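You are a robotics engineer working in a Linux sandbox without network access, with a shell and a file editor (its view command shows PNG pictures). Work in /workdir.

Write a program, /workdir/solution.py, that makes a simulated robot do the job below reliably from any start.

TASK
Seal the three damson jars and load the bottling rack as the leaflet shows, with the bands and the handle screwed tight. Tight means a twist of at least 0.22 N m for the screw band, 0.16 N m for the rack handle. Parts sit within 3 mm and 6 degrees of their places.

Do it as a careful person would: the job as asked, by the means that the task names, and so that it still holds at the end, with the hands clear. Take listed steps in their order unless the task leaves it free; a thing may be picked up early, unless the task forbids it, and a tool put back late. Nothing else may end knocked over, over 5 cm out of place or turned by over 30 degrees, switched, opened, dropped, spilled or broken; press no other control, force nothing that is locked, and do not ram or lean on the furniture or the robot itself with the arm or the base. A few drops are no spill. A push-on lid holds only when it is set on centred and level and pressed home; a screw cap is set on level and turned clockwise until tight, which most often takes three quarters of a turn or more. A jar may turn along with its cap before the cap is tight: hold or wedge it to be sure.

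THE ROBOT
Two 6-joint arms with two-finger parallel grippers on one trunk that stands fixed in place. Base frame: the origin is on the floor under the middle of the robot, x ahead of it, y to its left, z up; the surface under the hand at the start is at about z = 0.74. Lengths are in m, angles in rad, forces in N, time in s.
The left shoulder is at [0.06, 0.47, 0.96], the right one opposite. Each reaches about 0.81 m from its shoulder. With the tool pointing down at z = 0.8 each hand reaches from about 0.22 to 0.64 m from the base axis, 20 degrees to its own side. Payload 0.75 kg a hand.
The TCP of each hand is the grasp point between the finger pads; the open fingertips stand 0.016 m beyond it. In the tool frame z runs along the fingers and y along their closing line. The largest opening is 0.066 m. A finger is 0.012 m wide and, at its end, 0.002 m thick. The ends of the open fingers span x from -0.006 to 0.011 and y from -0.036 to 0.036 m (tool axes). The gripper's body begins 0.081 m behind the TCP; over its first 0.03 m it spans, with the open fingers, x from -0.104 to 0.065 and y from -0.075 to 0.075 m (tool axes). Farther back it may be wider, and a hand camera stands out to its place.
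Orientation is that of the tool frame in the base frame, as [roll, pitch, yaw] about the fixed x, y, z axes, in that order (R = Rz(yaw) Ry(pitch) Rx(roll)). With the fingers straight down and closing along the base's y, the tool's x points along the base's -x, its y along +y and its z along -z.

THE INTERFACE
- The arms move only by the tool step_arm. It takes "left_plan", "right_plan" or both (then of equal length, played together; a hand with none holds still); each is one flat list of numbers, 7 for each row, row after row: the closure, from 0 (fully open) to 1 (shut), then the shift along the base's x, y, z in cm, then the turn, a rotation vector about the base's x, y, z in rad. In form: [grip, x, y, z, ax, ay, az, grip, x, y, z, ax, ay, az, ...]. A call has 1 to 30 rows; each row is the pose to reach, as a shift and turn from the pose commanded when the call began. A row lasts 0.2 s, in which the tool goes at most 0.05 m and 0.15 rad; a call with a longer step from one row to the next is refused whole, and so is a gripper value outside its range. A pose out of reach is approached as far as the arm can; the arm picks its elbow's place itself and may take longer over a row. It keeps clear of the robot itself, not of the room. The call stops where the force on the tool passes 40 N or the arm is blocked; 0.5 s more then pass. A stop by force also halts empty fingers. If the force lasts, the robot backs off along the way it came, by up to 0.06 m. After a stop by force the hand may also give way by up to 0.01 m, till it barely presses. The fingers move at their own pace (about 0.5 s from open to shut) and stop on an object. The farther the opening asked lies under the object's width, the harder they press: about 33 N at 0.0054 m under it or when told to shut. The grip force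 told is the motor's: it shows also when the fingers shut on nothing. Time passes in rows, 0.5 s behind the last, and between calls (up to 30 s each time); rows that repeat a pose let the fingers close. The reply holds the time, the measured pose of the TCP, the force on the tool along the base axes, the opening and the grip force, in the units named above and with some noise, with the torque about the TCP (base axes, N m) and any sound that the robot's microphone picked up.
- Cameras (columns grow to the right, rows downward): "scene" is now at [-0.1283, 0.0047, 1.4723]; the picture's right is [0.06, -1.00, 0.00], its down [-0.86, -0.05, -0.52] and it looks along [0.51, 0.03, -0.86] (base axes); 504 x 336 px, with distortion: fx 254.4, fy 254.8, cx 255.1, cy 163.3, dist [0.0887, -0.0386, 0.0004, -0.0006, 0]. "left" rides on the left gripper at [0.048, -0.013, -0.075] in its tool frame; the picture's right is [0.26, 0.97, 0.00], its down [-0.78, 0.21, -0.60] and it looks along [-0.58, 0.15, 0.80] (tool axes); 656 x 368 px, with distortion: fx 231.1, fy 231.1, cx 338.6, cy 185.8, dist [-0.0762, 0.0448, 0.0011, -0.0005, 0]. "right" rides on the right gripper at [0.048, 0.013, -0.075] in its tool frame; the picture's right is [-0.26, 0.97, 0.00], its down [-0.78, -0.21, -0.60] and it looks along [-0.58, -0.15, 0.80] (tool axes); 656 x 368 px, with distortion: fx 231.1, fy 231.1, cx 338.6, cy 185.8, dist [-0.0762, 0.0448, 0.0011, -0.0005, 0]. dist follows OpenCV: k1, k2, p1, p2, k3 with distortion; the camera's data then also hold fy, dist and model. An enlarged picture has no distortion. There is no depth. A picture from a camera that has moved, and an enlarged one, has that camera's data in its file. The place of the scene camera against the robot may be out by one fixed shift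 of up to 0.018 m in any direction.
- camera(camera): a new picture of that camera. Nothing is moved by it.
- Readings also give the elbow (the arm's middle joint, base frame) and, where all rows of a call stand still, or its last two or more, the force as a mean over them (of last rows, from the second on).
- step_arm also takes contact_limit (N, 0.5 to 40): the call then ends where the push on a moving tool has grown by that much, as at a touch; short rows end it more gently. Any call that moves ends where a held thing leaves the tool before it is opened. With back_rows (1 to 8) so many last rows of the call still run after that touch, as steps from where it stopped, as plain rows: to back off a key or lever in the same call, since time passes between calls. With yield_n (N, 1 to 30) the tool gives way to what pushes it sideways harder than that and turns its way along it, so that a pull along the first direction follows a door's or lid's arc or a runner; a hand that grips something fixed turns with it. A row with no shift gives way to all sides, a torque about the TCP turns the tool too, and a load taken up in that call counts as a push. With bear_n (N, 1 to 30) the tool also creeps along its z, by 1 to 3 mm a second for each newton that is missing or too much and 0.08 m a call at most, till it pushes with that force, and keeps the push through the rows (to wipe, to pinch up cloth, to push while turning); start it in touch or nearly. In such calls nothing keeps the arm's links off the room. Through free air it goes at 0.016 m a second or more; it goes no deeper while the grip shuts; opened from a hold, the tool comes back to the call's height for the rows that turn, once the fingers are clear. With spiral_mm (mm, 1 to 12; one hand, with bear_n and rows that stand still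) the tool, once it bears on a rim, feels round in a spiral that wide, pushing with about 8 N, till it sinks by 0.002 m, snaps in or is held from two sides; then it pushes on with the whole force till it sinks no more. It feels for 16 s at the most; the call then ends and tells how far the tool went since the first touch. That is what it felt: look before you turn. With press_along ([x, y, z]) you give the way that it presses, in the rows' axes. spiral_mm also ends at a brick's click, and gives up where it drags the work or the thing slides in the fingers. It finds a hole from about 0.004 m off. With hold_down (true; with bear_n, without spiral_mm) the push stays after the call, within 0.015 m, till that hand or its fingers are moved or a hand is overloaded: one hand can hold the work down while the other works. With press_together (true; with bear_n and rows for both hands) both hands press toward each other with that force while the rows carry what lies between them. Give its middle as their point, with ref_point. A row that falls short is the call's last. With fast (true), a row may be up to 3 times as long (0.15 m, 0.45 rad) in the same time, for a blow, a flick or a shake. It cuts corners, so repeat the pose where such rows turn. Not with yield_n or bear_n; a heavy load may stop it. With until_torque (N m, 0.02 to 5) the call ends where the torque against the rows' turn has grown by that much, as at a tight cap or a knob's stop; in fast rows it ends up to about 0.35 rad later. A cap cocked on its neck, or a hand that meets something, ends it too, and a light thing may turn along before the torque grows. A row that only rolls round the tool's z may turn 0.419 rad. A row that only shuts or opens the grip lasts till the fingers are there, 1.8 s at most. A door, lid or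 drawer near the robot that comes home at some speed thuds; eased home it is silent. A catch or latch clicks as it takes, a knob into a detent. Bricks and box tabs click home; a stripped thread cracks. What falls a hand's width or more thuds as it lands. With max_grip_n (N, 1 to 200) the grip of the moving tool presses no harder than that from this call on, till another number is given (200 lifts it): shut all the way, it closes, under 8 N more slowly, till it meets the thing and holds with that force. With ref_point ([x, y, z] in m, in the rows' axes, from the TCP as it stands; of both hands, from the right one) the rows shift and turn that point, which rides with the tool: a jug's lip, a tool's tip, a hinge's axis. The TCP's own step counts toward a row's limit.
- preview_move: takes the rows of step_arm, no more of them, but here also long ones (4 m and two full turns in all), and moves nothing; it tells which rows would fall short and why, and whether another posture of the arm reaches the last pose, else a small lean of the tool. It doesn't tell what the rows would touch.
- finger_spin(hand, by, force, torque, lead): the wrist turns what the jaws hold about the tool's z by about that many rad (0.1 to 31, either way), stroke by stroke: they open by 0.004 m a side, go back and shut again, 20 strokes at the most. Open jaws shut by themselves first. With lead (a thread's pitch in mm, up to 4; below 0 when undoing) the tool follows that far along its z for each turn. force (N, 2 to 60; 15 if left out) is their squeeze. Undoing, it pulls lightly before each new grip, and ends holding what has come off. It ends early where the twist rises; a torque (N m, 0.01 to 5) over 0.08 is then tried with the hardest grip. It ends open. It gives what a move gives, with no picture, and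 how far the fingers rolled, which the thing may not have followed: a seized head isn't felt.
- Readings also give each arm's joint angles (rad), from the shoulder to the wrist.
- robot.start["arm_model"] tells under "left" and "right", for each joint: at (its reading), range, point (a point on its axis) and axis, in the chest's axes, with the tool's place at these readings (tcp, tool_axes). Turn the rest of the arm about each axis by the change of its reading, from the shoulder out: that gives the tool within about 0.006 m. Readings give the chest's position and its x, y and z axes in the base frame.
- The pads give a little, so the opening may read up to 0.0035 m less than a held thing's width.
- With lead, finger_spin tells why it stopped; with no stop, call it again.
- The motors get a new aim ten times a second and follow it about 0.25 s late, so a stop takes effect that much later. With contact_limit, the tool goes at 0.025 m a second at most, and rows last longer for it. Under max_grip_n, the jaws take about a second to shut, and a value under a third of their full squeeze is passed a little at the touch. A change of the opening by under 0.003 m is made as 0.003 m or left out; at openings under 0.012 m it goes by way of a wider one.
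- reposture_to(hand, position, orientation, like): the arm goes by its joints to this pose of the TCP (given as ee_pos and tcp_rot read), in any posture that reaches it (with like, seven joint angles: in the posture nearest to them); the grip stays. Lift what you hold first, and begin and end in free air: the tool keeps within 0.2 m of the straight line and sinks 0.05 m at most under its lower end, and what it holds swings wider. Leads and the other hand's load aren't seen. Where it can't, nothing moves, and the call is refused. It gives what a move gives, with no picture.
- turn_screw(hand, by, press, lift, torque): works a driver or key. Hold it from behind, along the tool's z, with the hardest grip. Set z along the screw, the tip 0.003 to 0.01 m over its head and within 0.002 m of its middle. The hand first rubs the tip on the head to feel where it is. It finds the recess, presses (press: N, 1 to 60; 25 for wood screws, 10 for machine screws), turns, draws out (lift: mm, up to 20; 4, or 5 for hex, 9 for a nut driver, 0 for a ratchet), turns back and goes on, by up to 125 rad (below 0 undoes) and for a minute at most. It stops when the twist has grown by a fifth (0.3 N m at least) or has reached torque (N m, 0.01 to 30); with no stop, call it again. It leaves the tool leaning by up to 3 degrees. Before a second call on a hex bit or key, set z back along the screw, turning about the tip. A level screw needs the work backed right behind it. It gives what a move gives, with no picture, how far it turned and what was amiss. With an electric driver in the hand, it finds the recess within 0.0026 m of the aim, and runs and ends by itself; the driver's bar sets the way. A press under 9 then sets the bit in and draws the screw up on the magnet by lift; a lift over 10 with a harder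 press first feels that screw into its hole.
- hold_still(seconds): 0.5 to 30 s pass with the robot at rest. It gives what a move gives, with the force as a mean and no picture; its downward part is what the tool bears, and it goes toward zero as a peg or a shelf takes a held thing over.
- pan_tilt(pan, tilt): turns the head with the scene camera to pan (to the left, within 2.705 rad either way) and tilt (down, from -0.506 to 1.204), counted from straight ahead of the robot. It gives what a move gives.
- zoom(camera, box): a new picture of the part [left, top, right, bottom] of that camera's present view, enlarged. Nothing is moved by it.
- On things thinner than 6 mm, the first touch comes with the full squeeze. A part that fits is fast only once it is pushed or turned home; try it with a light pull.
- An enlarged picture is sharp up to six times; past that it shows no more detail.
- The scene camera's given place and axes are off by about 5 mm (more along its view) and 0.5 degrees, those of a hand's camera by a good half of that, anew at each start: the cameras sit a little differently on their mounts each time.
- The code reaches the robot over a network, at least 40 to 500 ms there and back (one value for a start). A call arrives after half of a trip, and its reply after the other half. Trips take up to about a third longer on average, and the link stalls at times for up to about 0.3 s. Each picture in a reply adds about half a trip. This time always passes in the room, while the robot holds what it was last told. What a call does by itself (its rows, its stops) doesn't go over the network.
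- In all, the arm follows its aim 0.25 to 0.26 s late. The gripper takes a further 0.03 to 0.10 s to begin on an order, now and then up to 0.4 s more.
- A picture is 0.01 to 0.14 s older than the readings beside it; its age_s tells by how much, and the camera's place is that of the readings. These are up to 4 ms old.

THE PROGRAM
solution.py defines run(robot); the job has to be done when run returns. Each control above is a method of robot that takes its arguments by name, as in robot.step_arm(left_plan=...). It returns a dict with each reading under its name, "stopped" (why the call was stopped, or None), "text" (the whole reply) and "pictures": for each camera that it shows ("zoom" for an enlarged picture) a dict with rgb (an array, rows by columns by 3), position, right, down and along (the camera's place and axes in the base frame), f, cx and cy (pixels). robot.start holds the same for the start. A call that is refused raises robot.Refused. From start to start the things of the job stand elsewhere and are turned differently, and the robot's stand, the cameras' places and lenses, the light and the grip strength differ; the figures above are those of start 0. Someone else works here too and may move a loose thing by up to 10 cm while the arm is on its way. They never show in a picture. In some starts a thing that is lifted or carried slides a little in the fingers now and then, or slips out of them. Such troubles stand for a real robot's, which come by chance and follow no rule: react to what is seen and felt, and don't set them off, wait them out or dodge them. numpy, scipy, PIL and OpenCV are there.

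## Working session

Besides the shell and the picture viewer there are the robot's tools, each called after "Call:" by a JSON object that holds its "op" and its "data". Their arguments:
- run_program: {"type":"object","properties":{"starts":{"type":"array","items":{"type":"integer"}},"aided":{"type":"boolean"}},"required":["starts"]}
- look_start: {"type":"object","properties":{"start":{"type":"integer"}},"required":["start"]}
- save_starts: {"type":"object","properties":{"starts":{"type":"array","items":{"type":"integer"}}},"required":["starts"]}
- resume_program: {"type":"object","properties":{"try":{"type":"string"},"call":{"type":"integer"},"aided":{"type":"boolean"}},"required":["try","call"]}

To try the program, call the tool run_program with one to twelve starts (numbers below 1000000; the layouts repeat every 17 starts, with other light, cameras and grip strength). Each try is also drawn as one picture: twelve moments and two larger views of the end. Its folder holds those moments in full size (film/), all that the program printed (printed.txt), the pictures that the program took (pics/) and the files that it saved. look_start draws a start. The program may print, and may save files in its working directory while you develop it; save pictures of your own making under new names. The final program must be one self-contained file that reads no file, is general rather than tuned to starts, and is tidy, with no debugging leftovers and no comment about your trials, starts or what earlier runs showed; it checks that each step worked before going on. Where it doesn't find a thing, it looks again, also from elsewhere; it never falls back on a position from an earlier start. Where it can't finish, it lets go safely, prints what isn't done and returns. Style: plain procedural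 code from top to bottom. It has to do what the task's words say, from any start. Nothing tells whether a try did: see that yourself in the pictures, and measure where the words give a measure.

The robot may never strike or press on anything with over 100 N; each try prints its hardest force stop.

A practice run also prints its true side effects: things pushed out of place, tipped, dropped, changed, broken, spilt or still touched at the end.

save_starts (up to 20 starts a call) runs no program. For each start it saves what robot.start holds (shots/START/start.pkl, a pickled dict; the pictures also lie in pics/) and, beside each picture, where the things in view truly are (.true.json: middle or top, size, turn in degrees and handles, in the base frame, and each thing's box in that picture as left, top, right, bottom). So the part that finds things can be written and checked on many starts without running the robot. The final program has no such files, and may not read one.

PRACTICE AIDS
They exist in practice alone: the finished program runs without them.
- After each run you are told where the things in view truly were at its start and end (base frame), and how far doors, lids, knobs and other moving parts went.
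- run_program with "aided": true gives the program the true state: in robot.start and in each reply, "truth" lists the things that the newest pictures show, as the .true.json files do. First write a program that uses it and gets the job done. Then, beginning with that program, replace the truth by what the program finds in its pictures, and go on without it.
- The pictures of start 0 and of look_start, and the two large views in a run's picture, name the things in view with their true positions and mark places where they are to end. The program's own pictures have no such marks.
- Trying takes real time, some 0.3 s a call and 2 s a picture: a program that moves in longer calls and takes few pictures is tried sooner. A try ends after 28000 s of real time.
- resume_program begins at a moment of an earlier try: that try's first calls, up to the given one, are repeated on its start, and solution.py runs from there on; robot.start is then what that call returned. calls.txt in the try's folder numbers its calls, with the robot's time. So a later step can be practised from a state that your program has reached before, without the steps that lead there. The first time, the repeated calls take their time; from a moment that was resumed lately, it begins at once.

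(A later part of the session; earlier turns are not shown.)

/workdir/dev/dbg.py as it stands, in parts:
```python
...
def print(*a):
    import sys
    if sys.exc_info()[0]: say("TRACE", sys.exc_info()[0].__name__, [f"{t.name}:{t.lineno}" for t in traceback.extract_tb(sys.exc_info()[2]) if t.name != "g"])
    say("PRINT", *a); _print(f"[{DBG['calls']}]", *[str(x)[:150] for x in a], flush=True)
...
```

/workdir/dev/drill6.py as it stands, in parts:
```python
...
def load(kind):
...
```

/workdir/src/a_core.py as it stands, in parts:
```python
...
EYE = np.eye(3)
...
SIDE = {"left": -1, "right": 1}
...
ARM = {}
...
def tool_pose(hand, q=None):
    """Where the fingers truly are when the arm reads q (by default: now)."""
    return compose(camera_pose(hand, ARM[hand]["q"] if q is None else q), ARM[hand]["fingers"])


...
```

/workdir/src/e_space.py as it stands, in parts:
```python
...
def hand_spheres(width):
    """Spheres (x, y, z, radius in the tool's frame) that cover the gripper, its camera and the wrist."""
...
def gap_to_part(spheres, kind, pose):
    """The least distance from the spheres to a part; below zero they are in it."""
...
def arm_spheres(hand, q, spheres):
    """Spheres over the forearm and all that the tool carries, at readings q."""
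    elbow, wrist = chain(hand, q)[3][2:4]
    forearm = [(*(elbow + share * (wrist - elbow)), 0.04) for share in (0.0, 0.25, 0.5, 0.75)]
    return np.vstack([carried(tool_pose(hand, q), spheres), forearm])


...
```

```bash
cd /workdir; grep -n -i "move\|sits\|PRINT\|REPLY\|STOP\|snap" runs/055_start233/debug.txt | cut -c1-170 | head -90
```

```text
16:[110] snap 110
20:[120] gripped jar [427, 354, 788] tilt 0 err [-0.5, -1.0, 2.0] t0 width 0.0511 force 30.6 off [-0.5  0.4  0.6] moved [ 0.  -0.   0.1]
39:[137] SITS True jar [-0.3 -1.1  0.7] tilt 0.0 jar:[406, -80, 790] y-98 t0 
40:[137] snap 137
74:[147] gripped jar [243, 258, 787] tilt 0 err [0.6, 0.5, 1.3] t0 width 0.0515 force 31.0 off [-0.3 -0.6  0.6] moved [-0.  -0.1  0.1]
100:[175] SITS True jar [-0.3 -1.7 -0.4] tilt 0.0 jar:[308, -21, 790] y150 t0 
101:[175] snap 175
165:[188] gripped jar [231, 106, 787] tilt 0 err [0.2, 0.3, 1.4] t0 width 0.0511 force 31.6 off [-1.  -0.7 -0.4] moved [1.  0.1 0. ]
183:[209] SITS True jar [-0.3  0.4  0.6] tilt 0.0 jar:[306, -133, 790] y120 t0 
184:[209] snap 209
188:[221] gripped ring [398, -263, 760] tilt 0 err [2.0, 1.1, -0.2] t0 width 0.005 force 13.1 off [-0.2 -0.3 -0.5] moved [ 0.2 -0.9  0.4]
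200:[240] SITS False ring [-0.4 -2.2  4.2] tilt 34.3 ring:[308, -22, 834] y-62 t10 jar:[308, -21, 790] y150 t0
201:[240] snap 240
210:[250] SITS True ring [-0.5 -0.7  0.8] tilt 0.4 ring:[308, -20, 829] y-63 t0 jar:[308, -21, 790] y151 t0
211:[250] snap 250
215:[259] gripped ring [397, -433, 759] tilt 0 err [2.3, 0.6, -0.9] t0 width 0.005 force 13.1 off [ 0.6 -0.6  0.4] moved [-0.1 -0.  -0. ]
227:[269] SITS True ring [-0.4  1.1  1.1] tilt 0.4 ring:[306, -133, 829] y-105 t0 jar:[306, -133, 790] y120 t0
228:[269] snap 269
232:[278] gripped handle [351, -365, 768] tilt 91 err [1.6, 0.2, 0.2] t91 width 0.0331 force 31.3 off [-0.2  0.1  0.7] moved [ 0.2 -0.1  0.1]
236:[292] snap 292
240:[301] gripped thermometer [447, -351, 763] tilt 65 err [2.3, -0.8, 0.6] t65 width 0.0403 force 30.9 off [ 0.1 -0.2 -0.2] moved [-0.3  0.5  0. ]
243:[311] snap 311
247:[321] gripped ring [396, -348, 759] tilt 1 err [2.2, 1.4, -0.6] t0 width 0.0047 force 13.1 off [ 0.  -0.9  0. ] moved [-0.1  0.3  0.2]
259:[333] SITS True ring [-0.1 -0.5  0.2] tilt 1.3 ring:[406, -80, 829] y-70 t0 jar:[406, -80, 790] y-98 t0
260:[333] snap 333
264:[345] gripped lid [237, -512, 744] tilt 0 err [3.4, -0.4, -1.1] t0 width 0.0511 force 23.4 off [ 0.1  0.4 -0.2] moved [-0.4 -0.2  0.2]
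279:[358] SITS True lid [ 1.2  0.8 -0.1] tilt 0.5 lid:[408, -78, 836] y15 t0 jar:[407, -79, 790] y-98 t0
280:[358] snap 358
284:[368] gripped lid [290, -336, 745] tilt 0 err [1.7, 0.9, -0.3] t0 width 0.0508 force 24.4 off [ 0.  -0.2 -0.1] moved [ 0.3  0.1 -0. ]
299:[383] SITS True lid [-0.3 -0.5 -0. ] tilt 0.2 lid:[308, -21, 836] y45 t0 jar:[308, -21, 790] y151 t0
300:[383] snap 383
304:[392] gripped lid [287, -237, 745] tilt 1 err [1.0, 1.6, -0.2] t0 width 0.0504 force 24.2 off [ 0.9 -0.4  0.3] moved [0.3 0.2 0.1]
320:[412] SITS True lid [-0.2  1.3  0.2] tilt 0.8 lid:[306, -133, 836] y26 t0 jar:[306, -133, 790] y119 t0
321:[412] snap 412
325:[422] gripped band [529, 118, 752] tilt 0 err [0.1, 0.7, 0.2] t0 width 0.0583 force 30.3 off [-0.1 -0.2 -0.1] moved [ 0.5 -0.5  0.7]
344:[443] SITS True band [ 0.6 -0.3  0.3] tilt 0.3 band:[407, -79, 836] y-17 t0 jar:[407, -79, 790] y-98 t0
345:[443] snap 443
349:[455] gripped band [409, -77, 837] tilt 0 err [0.4, -0.8, 0.2] t0 width 0.0576 force 30.9 off [ 0.2 -0.2 -0.5] moved [0.3 0.4 0.2]
362:[469] snap 469
366:[479] gripped band [410, -76, 835] tilt 0 err [0.8, -0.0, 0.8] t0 width 0.0583 force 31.5 off [0.2 0.8 0.1] moved [-0.1 -0.9 -0. ]
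379:[493] snap 493
383:[503] gripped band [409, -76, 832] tilt 0 err [0.9, -0.6, 0.3] t0 width 0.058 force 31.1 off [-0.4  0.1  1.2] moved [ 0.6  0.  -0. ]
392:[513] snap 513
397:[522] gripped band [409, -76, 832] tilt 0 err [0.9, -0.4, 1.0] t0 width 0.058 force 31.3 off [-0.3 -0.9 -0.7] moved [ 0.3  0.1 -0.1]
407:[532] SITS True band [-0.7 -0.4 -5.5] tilt 0.3 band:[406, -79, 831] y-171 t0 jar:[406, -79, 790] y-143 t0
408:[532] snap 532
412:[543] gripped band [329, 399, 753] tilt 1 err [-0.3, -1.3, 0.9] t0 width 0.0583 force 31.2 off [-0.4 -0.2  0.3] moved [-0.4  0.3  0.1]
429:[557] SITS True band [-0.4 -1.1 -0.2] tilt 0.4 band:[309, -21, 836] y92 t0 jar:[309, -21, 790] y152 t0
430:[557] snap 557
434:[568] gripped band [311, -19, 838] tilt 1 err [-1.0, -0.8, 0.7] t0 width 0.0576 force 31.1 off [0.4 0.8 0.1] moved [-0.  -0.2  0.4]
447:[582] snap 582
451:[593] gripped band [312, -17, 835] tilt 1 err [-0.1, -0.8, 1.2] t0 width 0.0583 force 30.9 off [-0.   0.6 -0.9] moved [-0. -1.  0.]
464:[607] snap 607
468:[616] gripped band [311, -17, 833] tilt 1 err [-0.2, -1.6, 0.9] t0 width 0.0583 force 31.1 off [0.1 0.5 0.6] moved [-0.1  0.4  0.9]
477:[626] snap 626
482:[637] gripped band [311, -17, 832] tilt 0 err [0.8, 0.9, 0.3] t0 width 0.0576 force 30.8 off [-0.3 -1.2  0.2] moved [-0.5 -0.3  0.3]
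492:[647] SITS True band [-0.3 -1.4 -4.4] tilt 0.1 band:[308, -21, 831] y-64 t0 jar:[308, -21, 790] y105 t0
493:[647] snap 647
497:[659] gripped band [516, -46, 751] tilt 1 err [-0.4, -0.2, -1.6] t0 width 0.0583 force 31.1 off [1.2 0.4 0.7] moved [-0.4  0.3  1.1]
517:[678] SITS True band [-0.4 -0.6  1. ] tilt 0.2 band:[306, -135, 836] y-85 t0 jar:[306, -135, 790] y115 t0
518:[678] snap 678
522:[688] gripped band [308, -132, 837] tilt 1 err [1.3, -1.2, 0.5] t0 width 0.0576 force 31.5 off [0.6 1.2 0. ] moved [-0.3 -0.4  0.1]
535:[702] snap 702
539:[712] gripped band [308, -132, 834] tilt 1 err [0.9, -0.3, 1.1] t0 width 0.0583 force 31.3 off [-0.5  0.1 -0.5] moved [ 0.1 -0.2 -0. ]
552:[726] snap 726
556:[737] gripped band [308, -133, 833] tilt 1 err [1.7, -0.7, 0.9] t0 width 0.0583 force 31.3 off [-0.9  0.5  0.1] moved [ 0.4 -0.1  0.1]
559:[741] snap 741
564:[750] gripped band [308, -131, 832] tilt 1 err [1.4, 0.3, 0.3] t0 width 0.0583 force 31.1 off [-0.3 -0.4 -0.7] moved [-0.2 -0.   0. ]
578:[764] SITS True band [-0.6  0.4 -5.7] tilt 1.6 band:[306, -134, 831] y-74 t0 jar:[306, -134, 790] y-143 t0
579:[764] snap 764
587:[790] gripped handle [536, -147, 757] tilt 89 err [1.6, -0.4, 0.8] t89 width 0.0324 force 30.5 off [0.9 1.  4.1] moved [ 0.1 -0.6 -0.7]
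590:[801] snap 801
594:[808] gripped handle [265, -261, 808] tilt 1 err [0.9, 0.7, -0.1] t0 width 0.0324 force 30.9 off [0.9 0.8 0.2] moved [0.2 0.1 0.2]
613:[835] SITS True handle [ 0.5  0.3 -0.1] tilt 0.4 handle:[340, -78, 831] y47 t0 
614:[835] snap 835
618:[843] gripped handle [343, -76, 832] tilt 0 err [0.5, -0.6, 1.0] t0 width 0.0331 force 12.2 off [-0.2 -0.3 -0.3] moved [0.8 0.4 0.1]
631:[857] snap 857
635:[867] gripped handle [342, -76, 831] tilt 0 err [0.2, -1.0, 1.1] t0 width 0.0328 force 11.6 off [-0.5  0.2 -0.2] moved [ 1.1 -0.3 -0.1]
648:[881] snap 881
652:[891] gripped handle [342, -76, 830] tilt 0 err [0.2, -1.1, 0.7] t0 width 0.0328 force 12.5 off [0.3 0.6 0.6] moved [ 0.6 -0.5  0.3]
665:[905] snap 905
669:[914] gripped handle [342, -76, 829] tilt 0 err [0.1, -0.2, 0.6] t0 width 0.0328 force 12.1 off [ 0.2 -0.1  0.8] moved [-0.4 -0.4 -0.5]
674:[920] snap 920
679:[928] gripped handle [342, -75, 828] tilt 0 err [0.1, 0.6, -0.1] t0 width 0.0324 force 31.4 off [ 0.2 -0.5 -0.3] moved [-0.2  0.2  0.1]
695:[943] SITS True handle [ 0.2  0.1 -4.3] tilt 0.3 handle:[340, -79, 828] y46 t0 
696:[943] snap 943
700:[952] gripped thermometer [278, 134, 754] tilt 78 err [1.9, 0.8, 1.7] t78 width 0.0403 force 31.2 off [-0.6  0.   0.9] moved [-0.1 -0.1  0.1]
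703:[961] snap 961
707:[972] gripped thermometer [422, 236, 755] tilt 78 err [2.0, -2.2, 1.6] t78 width 0.0403 force 30.8 off [-0.3  0.6  0.6] moved [ 0.1 -0.2  0.1]
723:[995] SITS True thermometer [ 0.5 -2.1 -1.8] tilt 0.7 thermometer:[339, -79, 859] y40 t0 
```

```bash
cd /workdir && sed -n 80,140p dev/dbg.py | cut -c1-220; cat tmp/v5.py
```

```text
        if all(norm(f["centre"] - g["centre"]) > 0.025 for g in seen) and len(seen) < COUNT.get(kind, 1) + 1: seen.append(f)
    d["fits"] += [dict(parts=[(kind, f["pose"])], now=[(kind, f["pose"])], covers=[], fit=f) for f in seen]
    say(f"  cand v{d['id']} {kind}", " ".join(f"{f['quality']:.2f}@{(f['centre'] * 1e3).round().astype(int).tolist()}" for f in seen)); return F
_inspect = inspect; _quality = quality
def inspect(part):
    best = []
    def q(views, kind, fit, covers): best.append((_quality(views, kind, fit, covers), len(best), fit, views, covers)); return best[-1][0]
    globals()["quality"] = q
    try: ok = quietly(_inspect)(part)
    finally: globals()["quality"] = _quality
    if best:
        s, _, f, views, covers = max(best)
        for v in views: keep_view(v)["fits"].append(dict(parts=[(part["kind"], f["pose"])], now=[(part["kind"], f["pose"])], covers=covers, fit=f))
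        say(f"  inspect v{views[0]['id']} {part['kind']} {ok}", [round(float(b[0]), 2) for b in best], show(part))
    return ok
def show(part):
    k = part["kind"]; m = middle(k, part["pose"]); t = truth_near(k, m - WORLD.get("d", 0))
    return f"{k} {(m * 1e3).round().astype(int).tolist()} tilt {np.degrees(angle(part['pose'][1][:, 2], UP)):.0f}" + (f" err {((m - WORLD.get('d', 0)) * 1e3 - t[0]).round(1).tolist()} t{t[2]}" if t else "")
_bearings = get_bearings
def get_bearings():
    _bearings(); t = truth_near("rack", np.zeros(3))
    if t: WORLD["d"] = np.r_[WORLD["rack"]["pose"][0][:2] - np.array(t[0][:2]) / 1e3, 0]
    say("bearings", WORLD.get("d", np.zeros(3)) * 1e3, "head", (compose(WORLD["head error"], WORLD["rack"]["pose"])[0] - WORLD["rack"]["pose"][0]) * 1e3, turn_of(WORLD["head error"][1]) * 1e3)

def wrap(name, before=None, after=None):
    f = globals()[name]
    def g(*a, **k):
        if before: before(*a, **k)
        r = f(*a, **k)
        if after: after(r, *a, **k)
        return r
    globals()[name] = g
def mark(*a, **k): DBG["snaps"] = DBG.get("snaps", 0) + 1; snap(f"{DBG['calls']}")
def truth_of(kind, p):
    T = [t for t in DBG.get("truth_now") or [] if NAMES.get(t["name"]) == kind and norm(np.array(t["centre"]) - p) < 0.06]
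    t = min(T, key=lambda t: norm(np.array(t["centre"]) - p)) if T else None
    return f"{kind}:{(np.array(t['centre']) * 1e3).round().astype(int).tolist()} y{t['yaw']:.0f} t{t['tilt']}" if t else ""
def truths(part): return truth_of(part["kind"], middle(part["kind"], part["pose"])) + " " + (truth_of("jar", part["pose"][0] - 0.04 * UP) if part["kind"] in FLAT else "")
wrap("next_move", mark, lambda r, kind: say("PLAN", show(r[0]), r[1][0], "lean", round(np.degrees(grips(r[0]["kind"])[r[1][1]]["lean"])), "w", grips(r[0]["kind"])[r[1][1]]["width"], "->", r[2] if isinstance(r[2], int) el
wrap("grasp", None, lambda r, hand, part, grip, tool, force: say("gripped", show(part), "width", ARM[hand]["width"], "force", DBG["last"][hand + "_grasp_force"], "off", (r[0] + r[1] @ grip["pad"] - compose(facing(part["p
wrap("height_over", None, lambda r, hand, seat: say("  over", (compose(tool_pose(hand), ARM[hand]["held"]["grip"])[0] - seat[0]) * 1e3))
wrap("settle", None, lambda r, hand, pose, point, slack, *a: slack[0] < 0.001 and say("  settled %.1f" % r, (compose(tool_pose(hand), (point, EYE))[0] - compose(pose, (point, EYE))[0]) * 1e3))
wrap("sits", None, lambda r, hand, part, place: say("SITS", r, part["kind"], (part["pose"][0] - seat_of(part["kind"], place)[0]) * 1e3, "tilt %.1f" % np.degrees(angle(part["pose"][1][:, 2], UP)), truths(part)))
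wrap("twist", None, lambda r, reply, hand, axis: say("  twist %.2f" % r, "roll lag %.0f" % ((ARM[hand]["aim"] - ARM[hand]["q"])[5] * 1e3), "z %.1f" % (tool_pose(hand)[0][2] * 1e3), "w", ARM[hand]["width"], *[truth_of(k, 
wrap("strokes", mark, lambda r, part: say("STROKE", r[0][0], round(np.degrees(r[0][1]["lean"])), round(np.degrees(STROKE_STEP * (len(r[0][2]) - 1)))))
wrap("wrench_stance", None, lambda r, part: say("WRENCH", r[0], round(np.degrees(r[1]["lean"])), "toward %.2f" % (r[3] * rz(-0.3) @ r[2][1][:, 1] @ ((WORLD["rack"]["pose"][0] - part["pose"][0]) * [1, 1, 0]) / 0.0662)))
wrap("shows", None, lambda r, view, kind, place: say("SHOWS", r, kind, place, "v", view.get("id")))
wrap("gone", None, lambda r, view, part: r and say("GONE", show(part)))
wrap("close_in", None, lambda r, *a: r > 2.5 and say("  closed in %.1f" % r))
wrap("run_down", None, lambda r, part, most: say("RAN", round(np.degrees(r[0])), r[1]))
wrap("tighten", None, lambda r, part: say("TIGHT", r[0] if max(r[1]) > 0.34 else None))
wrap("straighten", lambda band, place: say("STRAIGHTEN", place, (band["pose"][0] - seat_of("band", place)[0]) * 1e3, np.degrees(band["pose"][1][:, 2]), truths(band)), lambda r, band, place: say("STRAIGHTENED", r))
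wrap("draw_in", lambda hand: ARM[hand]["weight"] > 1 and say("  load %.1f" % (1e3 * shoulder_load(hand, ARM[hand]["q"], ARM[hand]["weight"]))), lambda r, hand: r and say("DRAWN IN", tool_pose(hand)[0] * 1e3, truth_of("ja
wrap("centre_ring", lambda *a: (mark(), say("CENTRE RING")))
wrap("survey", lambda wary: say("SURVEY", wary), lambda r, wary: say("surveyed, missing", {k: missing(k) for k in COUNT if missing(k)}))
wrap("search_table", None, lambda r, view, wary: say("searched, missing", {k: missing(k) for k in COUNT if missing(k)}))
if os.path.exists("debug.txt"): os.remove("debug.txt")
# v5.py RUN id,id,... [size] : whole views with fits
exec(open('/workdir/dev/vis.py').read())
ims=[];lab=[]; size=int(sys.argv[-1]) if sys.argv[-1].isdigit() and len(sys.argv)%2==0 else 520
for run,ids in zip(sys.argv[1::2],sys.argv[2::2]):
  L=loadlog(findrun(run))
  for i in map(int,ids.split(',')):
    d=L['views'][i]; v=mkview(d); im=((v['rgb']/255.)**.75*255); im[v['mask']]+=(0,0,25); im=np.clip(im,0,255).astype(np.uint8); k=size/im.shape[1]; im=cv2.resize(im,None,fx=k,fy=k,interpolation=cv2.INTER_CUBIC if k>1 else cv2.INTER_AREA)
    for j,f in enumerate(d['fits']):
        for kind,pose in f['now']:
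            p=seen_edges(v,kind,pose,f['covers'])[1]
            for u in ((p+.5)*k)[in_view(v,p)].astype(int): cv2.circle(im,(int(u[0]),int(u[1])),int(size>700),[(0,255,255),(255,255,0),(255,0,255)][j%3],-1)
    ims.append(im); lab.append(f"v{i} "+" ".join(f"{f['parts'][0][0]} {f['fit']['good']:.2f}" for f in d['fits']))
sheet(ims,cols=min(len(ims),1600//size),labels=lab)
```

```bash
cd /workdir && sed -n '305,323p;494,520p' runs/055_start233/debug.txt | cut -c1-170; python3 - <<'E'
import pickle,numpy as np
L=pickle.load(open('/workdir/runs/055_start233/log.pkl','rb')); last=None
for v in L['views']:
    if v['call']>=400 and v['truth']:
        s=sorted([(np.round(np.array(t['centre'])*1e3).astype(int).tolist(),t['tilt']) for t in v['truth'] if t['name']=='glass lid' and t['centre'][1]<-0.1])
        if s!=last and s: print(v['id'],v['call'],v.get('hand'),s); last=s
E
```

```text
[395]   fit v73 lid good 0.94 n 138 motion [-0.2 -0.3 -6.  15.4  5.6 -0.1] at [ 367.3 -151.9  868.4]
[395]   fit v73 rack good 0.89 n 218 motion [ 0.4  0.2  1.   1.5 -4.1  0.6] at [343.3 -74.5 758.1]
[395]   fit v73 rack good 0.89 n 218 motion [ 0.4  0.2  1.   1.5 -4.1  0.6] at [343.4 -74.5 758.1]
[395]   fit v73 rack good 0.89 n 218 motion [-0.1 -0.   1.   1.5 -4.1 -0. ] at [343.4 -74.5 758.1]
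[395]   fit v73 ring good 0.67 n 183 motion [-0.4  1.1 -0.3 -2.  -0.6 -0. ] at [ 308.5 -130.   829.7]
[405]   settled 1.0 [0.3 0.4 0.5]
[405]   over [ 0.8  1.1 11. ]
[406]   over [-1.  -1.3  1.5]
[407]   over [ 0.2 -0.2  0.3]
[408]   fit v74 lid good 0.89 n 218 motion [  0.    0.    0.2 -13.1 -19.3  -0.1] at [ 308.5 -129.7  836.6]
[412]   fit v75 rack good 0.82 n 322 motion [ 0.1  0.2  0.6  2.2 -1.  -3.5] at [343.5 -74.3 757.7]
[412]   fit v75 rack good 0.84 n 322 motion [ 0.1  0.2  1.   1.8 -2.6 -4.1] at [343.5 -74.3 758.1]
[412]   fit v75 rack good 0.85 n 322 motion [-0.  -0.   1.   1.7 -2.6  0.1] at [343.5 -74.3 758.1]
[412]   fit v75 lid good 0.80 n 170 motion [-0.2  1.2  0.2 14.2 -0.8 -0. ] at [ 308.9 -129.6  836.1]
[412]   fit v75 lid good 0.96 n 48 motion [  0.    0.   -1.3  65.2 -95.    3.3] at [ 309.6 -128.6  822.4]
[412] SITS True lid [-0.2  1.3  0.2] tilt 0.8 lid:[306, -133, 836] y26 t0 jar:[306, -133, 790] y119 t0
[412] snap 412
[412] PLAN band [529, 118, 752] tilt 0 err [-0.5, -0.5, 0.6] t0 left lean 35 w 0.06 -> 2
[416]   fit v76 band good 0.73 n 317 motion [ 0.8  0.3  0.2  3.3  9.3 -0. ] at [529.4 117.8 751.8]
[647] PLAN band [516, -46, 752] tilt 0 err [-0.5, 0.3, 0.7] t0 right lean 12 w 0.06 -> 1
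[651]   fit v104 band good 0.66 n 272 motion [ 0.4 -0.2 -0.5  0.  12.3 -0. ] at [515.9 -45.9 751.1]
[653]   fit v105 band good 0.66 n 378 motion [-0.3 -0.2  0.3 -1.  -3.9  0. ] at [515.7 -46.1 751.4]
[659] gripped band [516, -46, 751] tilt 1 err [-0.4, -0.2, -1.6] t0 width 0.0583 force 31.1 off [1.2 0.4 0.7] moved [-0.4  0.3  1.1]
[663]   fit v106 held band good 0.81 n 429 motion [-0.3 -0.4 -0.2  5.5 -5.5  0. ] at [ 308.8 -113.5  869.2]
[663]   fit v106 rack good 0.88 n 231 motion [ 0.2  1.2  0.7  3.1 -0.4 -1. ] at [343.2 -74.2 757.8]
[663]   fit v106 rack good 0.88 n 231 motion [ 0.2  1.2  0.7  3.1 -0.5 -0.8] at [343.2 -74.1 757.8]
[663]   fit v106 rack good 0.88 n 232 motion [-0.  -0.1  0.7  3.2 -0.3 -0.2] at [343.2 -74.2 757.8]
[663]   fit v106 lid good 0.43 n 110 motion [-3.9  0.7 -0.5  2.3 -1.6 -0. ] at [ 305.  -130.1  835.4]
[667]   settled 0.2 [ 0.   0.1 -0.1]
[667]   over [ 0.4  0.5 21.9]
[668]   over [-0.1 -2.1 13.2]
[669]   over [-0.7 -3.1  9.8]
[670]   over [ 0.9 -0.6  4.2]
[671]   over [2.6 1.1 3.4]
[672]   over [2.3 1.9 3.7]
[673]   over [-1.  -2.5 -1.1]
[674]   fit v107 held band good 0.84 n 501 motion [ 0.1  0.   1.6 21.5  6.2  0.1] at [ 307.7 -132.9  837.6]
[678]   fit v108 rack good 0.85 n 320 motion [-0.1 -0.1  0.5  6.7 -0.7 -0.4] at [343.1 -74.2 757.6]
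[678]   fit v108 rack good 0.84 n 320 motion [-0.1 -0.1  0.5  6.7 -0.7 -0.4] at [343.1 -74.2 757.6]
[678]   fit v108 rack good 0.84 n 322 motion [ 0.1  0.2  0.6  2.3  0.4 -3.3] at [343.2 -73.9 757.7]
[678]   fit v108 band good 0.57 n 225 motion [-0.4 -0.7  1.   2.7  0.9  0. ] at [ 308.3 -131.7  837.6]
[678]   fit v108 band good 0.58 n 226 motion [ 0.   0.2 -0.2  3.1  1.8  0. ] at [ 308.3 -131.7  837.7]
[678] SITS True band [-0.4 -0.6  1. ] tilt 0.2 band:[306, -135, 836] y-85 t0 jar:[306, -135, 790] y115 t0
[678] snap 678
[678] STROKE right 0 330
[681]   fit v109 band good 0.81 n 218 motion [  0.2  -0.5  -0.4  21.  -15.2  -0. ] at [ 308.5 -132.2  837.2]
74 408 right [([306, -133, 836], 1)]
75 412 right [([306, -133, 836], 0)]
99 611 left [([377, -182, 748], 173)]
113 730 right [([377, -183, 748], 173)]
133 861 right [([377, -184, 748], 173)]
141 943 right [([377, -185, 748], 173)]
```

```bash
cd /workdir && python3 - <<'E'
import pickle,numpy as np
L=pickle.load(open('/workdir/runs/055_start233/log.pkl','rb'))
for v in L['views'][75:101]:
    s=[(t['name'].split()[-1],np.round(np.array(t['centre'])*1e3).astype(int).tolist(),t['tilt']) for t in v['truth'] or [] if t['name'] in('glass lid','damson jar','rubber ring') and t['centre'][1]<-0.1]
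    print(v['id'],v['call'],v.get('hand'),s)
E
grep -n "PLAN\|STROKE\|WRENCH\|RAN" runs/055_start233/debug.txt | sed -n '11,32p' | cut -c1-120
```

```text
75 412 right [('jar', [306, -133, 790], 0), ('lid', [306, -133, 836], 0), ('ring', [306, -133, 829], 0)]
76 416 left [('jar', [306, -133, 790], 0), ('lid', [306, -133, 836], 0), ('ring', [306, -133, 829], 0)]
77 418 left [('jar', [306, -133, 790], 0), ('lid', [306, -133, 836], 0), ('ring', [306, -133, 829], 0)]
78 425 left [('jar', [306, -133, 790], 0), ('lid', [306, -133, 836], 0), ('ring', [306, -133, 829], 0)]
79 439 left [('jar', [306, -133, 790], 0), ('lid', [306, -133, 836], 0), ('ring', [306, -133, 829], 0)]
80 443 left [('jar', [306, -133, 790], 0), ('lid', [306, -133, 836], 0), ('ring', [306, -133, 829], 0)]
81 449 right [('jar', [306, -133, 790], 0), ('lid', [306, -133, 836], 0), ('ring', [306, -133, 829], 0)]
82 451 right [('jar', [306, -133, 790], 0), ('lid', [306, -133, 836], 0), ('ring', [306, -133, 829], 0)]
83 473 right [('jar', [306, -133, 790], 0), ('lid', [306, -133, 836], 0), ('ring', [306, -133, 829], 0)]
84 475 right [('jar', [306, -133, 790], 0), ('lid', [306, -133, 836], 0), ('ring', [306, -133, 829], 0)]
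85 497 right [('jar', [306, -133, 790], 0), ('lid', [306, -133, 836], 0), ('ring', [306, -133, 829], 0)]
86 499 right [('jar', [306, -133, 790], 0), ('lid', [306, -133, 836], 0), ('ring', [306, -133, 829], 0)]
87 516 right [('jar', [306, -133, 790], 0), ('lid', [306, -133, 836], 0), ('ring', [306, -133, 829], 0)]
88 518 right [('jar', [306, -133, 790], 0), ('lid', [306, -133, 836], 0), ('ring', [306, -133, 829], 0)]
89 532 right [('jar', [306, -133, 790], 0), ('lid', [306, -133, 836], 0), ('ring', [306, -133, 829], 0)]
90 537 left [('jar', [306, -133, 790], 0), ('lid', [306, -133, 836], 0), ('ring', [306, -133, 829], 0)]
91 539 left [('jar', [306, -133, 790], 0), ('lid', [306, -133, 836], 0), ('ring', [306, -133, 829], 0)]
92 547 left [('jar', [306, -133, 790], 0), ('lid', [306, -133, 836], 0), ('ring', [306, -133, 829], 0)]
93 553 left [('jar', [306, -133, 790], 0), ('lid', [306, -133, 836], 0), ('ring', [306, -133, 829], 0)]
94 557 left [('jar', [306, -133, 790], 0), ('lid', [306, -133, 836], 0), ('ring', [306, -133, 829], 0)]
95 560 left [('jar', [306, -133, 790], 0), ('lid', [306, -133, 836], 0), ('ring', [306, -133, 829], 0)]
96 562 left [('jar', [306, -133, 790], 0), ('lid', [306, -133, 836], 0), ('ring', [306, -133, 829], 0)]
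97 586 left [('jar', [306, -133, 790], 0), ('lid', [306, -133, 836], 0), ('ring', [306, -133, 829], 0)]
98 588 left [('jar', [306, -133, 790], 0), ('lid', [306, -133, 836], 0), ('ring', [306, -133, 829], 0)]
99 611 left [('jar', [306, -133, 790], 0), ('lid', [377, -182, 748], 173), ('ring', [305, -133, 829], 0)]
100 613 left [('jar', [306, -133, 790], 0), ('lid', [377, -182, 748], 173), ('ring', [305, -133, 829], 0)]
301:[383] PLAN lid [286, -239, 745] tilt 0 err [0.2, -0.0, -0.4] t0 right lean 0 w 0.052 -> 1
322:[412] PLAN band [529, 118, 752] tilt 0 err [-0.5, -0.5, 0.6] t0 left lean 35 w 0.06 -> 2
346:[443] STROKE right 0 330
361:[469] RAN 330 False
363:[469] STROKE right 0 330
378:[493] RAN 330 False
380:[493] STROKE right 0 330
391:[513] RAN 210 False
393:[513] STROKE right 0 330
394:[513] WRENCH right 0 toward 0.98
409:[532] PLAN band [329, 399, 752] tilt 0 err [0.0, -0.9, 0.6] t0 left lean 12 w 0.06 -> 0
431:[557] STROKE left 0 330
446:[582] RAN 330 False
448:[582] STROKE left 0 330
463:[607] RAN 330 False
465:[607] STROKE left 0 330
476:[626] RAN 210 False
478:[626] STROKE left 0 330
479:[626] WRENCH right 0 toward 0.92
494:[647] PLAN band [516, -46, 752] tilt 0 err [-0.5, 0.3, 0.7] t0 right lean 12 w 0.06 -> 1
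519:[678] STROKE right 0 330
534:[702] RAN 330 False
```

```bash
cd /workdir && python3 - <<'E'
import pickle,glob,numpy as np
exec(''.join(open(f).read() for f in sorted(glob.glob('/workdir/src/[a-z]_*.py'))))
L=pickle.load(open('/workdir/runs/055_start233/log.pkl','rb'))
for h in SIDE: ARM[h]=L['arm'][h]
keys=set()
for e in L['log']: keys|=set(e['r'])
print(keys)
lid=(np.array([0.3085,-0.1296,0.831]),EYE)
for e in L['log'][585:612]:
    q=e['arm']['left']['q']; w=e['r'].get('left_gripper_width',0.066)
    print(e['n'],e['name'][:4],e['r'].get('t'),(tool_pose('left',q)[0]*1e3).round(),q.round(2)[3:],'gap',round(gap_to_part(arm_spheres('left',q,hand_spheres(w)),'lid',lid),3),e['r'].get('left_wrist_force'),w)
E
ls runs/055_start233/film; cat runs/055_start233/calls.txt | sed -n '588p;611p'
```

```text
{'2.32 times; it has an f, cx and cy of its own', '1.97 times; it has an f, cx and cy of its own', '2.20 times; it has an f, cx and cy of its own', 't', '2.09 times; it has an f, cx and cy of its own', '3.24 times; it has an f, cx and cy of its own', '2.12 times; it has an f, cx and cy of its own', 'taken', '1.82 times; it has an f, cx and cy of its own', '2.06 times; it has an f, cx and cy of its own', '1.48 times; it has an f, cx and cy of its own', '1.91 times; it has an f, cx and cy of its own', 'left_elbow', '1.95 times; it has an f, cx and cy of its own', '1.70 times; it has an f, cx and cy of its own', '1.88 times; it has an f, cx and cy of its own', 'left_grasp_force', '3.17 times; it has an f, cx and cy of its own', '2.39 times; it has an f, cx and cy of its own', '2.36 times; it has an f, cx and cy of its own', 'right_joint angles', '5.00 times; it has an f, cx and cy of its own', 'right_wrist_force', '5.07 times; it has an f, cx and cy of its own', '1.67 times;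 it has an f, cx and cy of its own', '1.87 times; it has an f, cx and cy of its own', '1.77 times; it has an f, cx and cy of its own', '2.05 times; it has an f, cx and cy of its own', 'left_ee_pos', 'chest position', 'right_ee_pos', '2.49 times; it has an f, cx and cy of its own', '2.11 times; it has an f, cx and cy of its own', '1.53 times; it has an f, cx and cy of its own', '2.14 times; it has an f, cx and cy of its own', '1.96 times; it has an f, cx and cy of its own', '1.98 times; it has an f, cx and cy of its own', '2.92 times; it has an f, cx and cy of its own', '2.29 times; it has an f, cx and cy of its own', '2.04 times; it has an f, cx and cy of its own', '2.27 times; it has an f, cx and cy of its own', '1.69 times; it has an f, cx and cy of its own', '2.40 times; it has an f, cx and cy of its own', 'chest axes', 'left_wrist_torque', "right joints allow a turn about the tool's z of", '1.63 times; it has an f, cx and cy of its own', '2.43 times; it has an f, cx and cy of its own', '2.26 times; it has an f, cx and cy of its own', 'head pan, tilt', '1.90 times; it has an f, cx and cy of its own', '3.56 times; it has an f, cx and cy of its own', 'right_elbow', '2.51 times; it has an f, cx and cy of its own', '1.73 times; it has an f, cx and cy of its own', '2.62 times; it has an f, cx and cy of its own', '2.37 times; it has an f, cx and cy of its own', '2.01 times; it has an f, cx and cy of its own', '5.01 times; it has an f, cx and cy of its own', '1.58 times; it has an f, cx and cy of its own', '2.22 times; it has an f, cx and cy of its own', '2.07 times; it has an f, cx and cy of its own', '2.50 times; it has an f, cx and cy of its own', '2.65 times; it has an f, cx and cy of its own', '3.12 times; it has an f, cx and cy of its own', '1.65 times; it has an f, cx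 and cy of its own', '2.41 times; it has an f, cx and cy of its own', 'right_wrist_torque', "left joints allow a turn about the tool's z of", '2.16 times; it has an f, cx and cy of its own', '3.19 times; it has an f, cx and cy of its own', 'right_gripper_width', '5.02 times; it has an f, cx and cy of its own', '1.52 times; it has an f, cx and cy of its own', '1.59 times; it has an f, cx and cy of its own', 'left_tcp_rot', '2.10 times; it has an f, cx and cy of its own', '2.47 times; it has an f, cx and cy of its own', 'right_mean force', '1.81 times; it has an f, cx and cy of its own', 'stopped', '1.79 times; it has an f, cx and cy of its own', '2.77 times; it has an f, cx and cy of its own', '2.46 times; it has an f, cx and cy of its own', '4.74 times; it has an f, cx and cy of its own', 'right_grasp_force', '2.23 times; it has an f, cx and cy of its own', '1.57 times; it has an f, cx and cy of its own', '2.08 times; it has an f, cx and cy of its own', '4.95 times; it has an f, cx and cy of its own', '2.55 times; it has an f, cx and cy of its own', '3.11 times; it has an f, cx and cy of its own', '1.86 times; it has an f, cx and cy of its own', 'left_gripper_width', '2.19 times; it has an f, cx and cy of its own', '1.55 times; it has an f, cx and cy of its own', '5.08 times; it has an f, cx and cy of its own', '2.17 times; it has an f, cx and cy of its own', '2.60 times; it has an f, cx and cy of its own', 'left_wrist_force', '4.99 times; it has an f, cx and cy of its own', '5.09 times; it has an f, cx and cy of its own', '1.64 times; it has an f, cx and cy of its own', '1.56 times; it has an f, cx and cy of its own', 'left_joint angles', '1.92 times; it has an f, cx and cy of its own', '2.64 times; it has an f, cx and cy of its own', '1.61 times; it has an f, cx and cy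 of its own', '2.84 times; it has an f, cx and cy of its own', 'left_mean force', '2.52 times; it has an f, cx and cy of its own', '2.58 times; it has an f, cx and cy of its own', '1.49 times; it has an f, cx and cy of its own', 'right_tcp_rot', '2.15 times; it has an f, cx and cy of its own'}
586 zoom None [310. -17. 911.] [0.07 1.48 2.91] gap 0.093 None 0.066
587 step 1225.1 [313. -15. 867.] [0.08 1.35 2.89] gap 0.077 [3.2, -4.7, 0.3] 0.0659
588 zoom None [313. -15. 867.] [0.08 1.35 2.89] gap 0.077 None 0.066
589 step 1226.8 [312. -14. 866.] [0.08 1.36 2.89] gap 0.078 [-1.0, 1.9, -0.8] 0.0659
590 step 1228.8 [311. -14. 850.] [0.08 1.32 2.89] gap 0.074 [-2.1, 4.7, -0.4] 0.0659
591 step 1230.2 [312. -16. 849.] [0.08 1.31 2.89] gap 0.072 [0.9, -0.7, -0.1] 0.0659
592 step 1231.8 [312. -14. 845.] [0.08 1.31 2.9 ] gap 0.073 [1.1, -1.9, -1.4] 0.0659
593 step 1233.6 [312. -15. 845.] [0.08 1.31 2.9 ] gap 0.072 [3.6, -6.0, 1.9] 0.0583
594 step 1235.6 [312. -14. 845.] [0.07 1.32 2.37] gap 0.074 [-0.9, -1.0, 1.9] 0.0583
595 step 1237.8 [314. -15. 845.] [0.06 1.34 1.85] gap 0.054 [-1.7, 4.9, 0.3] 0.0583
596 step 1240.0 [315. -16. 845.] [0.06 1.35 1.33] gap 0.043 [1.7, -4.4, 5.2] 0.0583
597 step 1242.1 [315. -17. 844.] [0.06 1.35 0.82] gap 0.043 [0.1, 1.5, 2.2] 0.0583
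598 step 1244.5 [314. -18. 844.] [0.05 1.34 0.3 ] gap 0.048 [0.5, 1.7, 1.0] 0.0583
599 step 1246.7 [312. -19. 844.] [ 0.05  1.33 -0.22] gap 0.067 [2.2, -3.7, 2.3] 0.0583
600 step 1248.9 [311. -19. 844.] [ 0.05  1.31 -0.74] gap 0.069 [1.1, -1.3, 2.5] 0.0583
601 step 1251.0 [310. -18. 844.] [ 0.06  1.29 -1.26] gap 0.05 [4.8, -10.0, 7.3] 0.0583
602 step 1253.2 [309. -18. 843.] [ 0.06  1.28 -1.79] gap 0.042 [2.9, -5.7, 5.2] 0.0583
603 step 1255.4 [309. -17. 843.] [ 0.07  1.27 -2.32] gap 0.043 [-2.0, 1.3, 0.4] 0.058
604 step 1257.5 [309. -15. 843.] [ 0.08  1.29 -2.86] gap 0.052 [-2.4, 2.3, -0.3] 0.058
605 step 1259.0 [309. -15. 843.] [ 0.07  1.29 -2.86] gap 0.052 [1.3, -1.4, 0.4] 0.058
606 step 1260.2 [309. -15. 843.] [ 0.08  1.29 -2.86] gap 0.051 [2.2, -3.9, -0.1] 0.0659
607 step 1262.6 [309. -16. 879.] [ 0.07  1.38 -2.85] gap 0.065 [4.2, -7.8, 0.1] 0.0659
608 step 1265.0 [308. -15. 879.] [ 0.07  1.37 -2.85] gap 0.065 [3.8, -6.0, 1.3] 0.0659
609 step 1271.7 [309. -11. 898.] [0.06 1.44 0.62] gap 0.074 [0.3, -0.8, -2.7] 0.0659
610 step 1276.5 [311. -15. 908.] [0.07 1.46 2.9 ] gap 0.092 [-0.9, 0.6, -0.2] 0.0659
611 zoom None [311. -15. 908.] [0.07 1.46 2.9 ] gap 0.092 None 0.066
612 step 1278.4 [309. -13. 866.] [0.09 1.35 2.89] gap 0.079 [2.8, -2.8, 0.2] 0.0659
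00_0s.png
01_63s.png
02_114s.png
03_216s.png
04_310s.png
05_486s.png
06_693s.png
07_1014s.png
08_1185s.png
09_1460s.png
10_1706s.png
11_2081s.png
588 1225.2 s zoom
611 1276.6 s zoom
```

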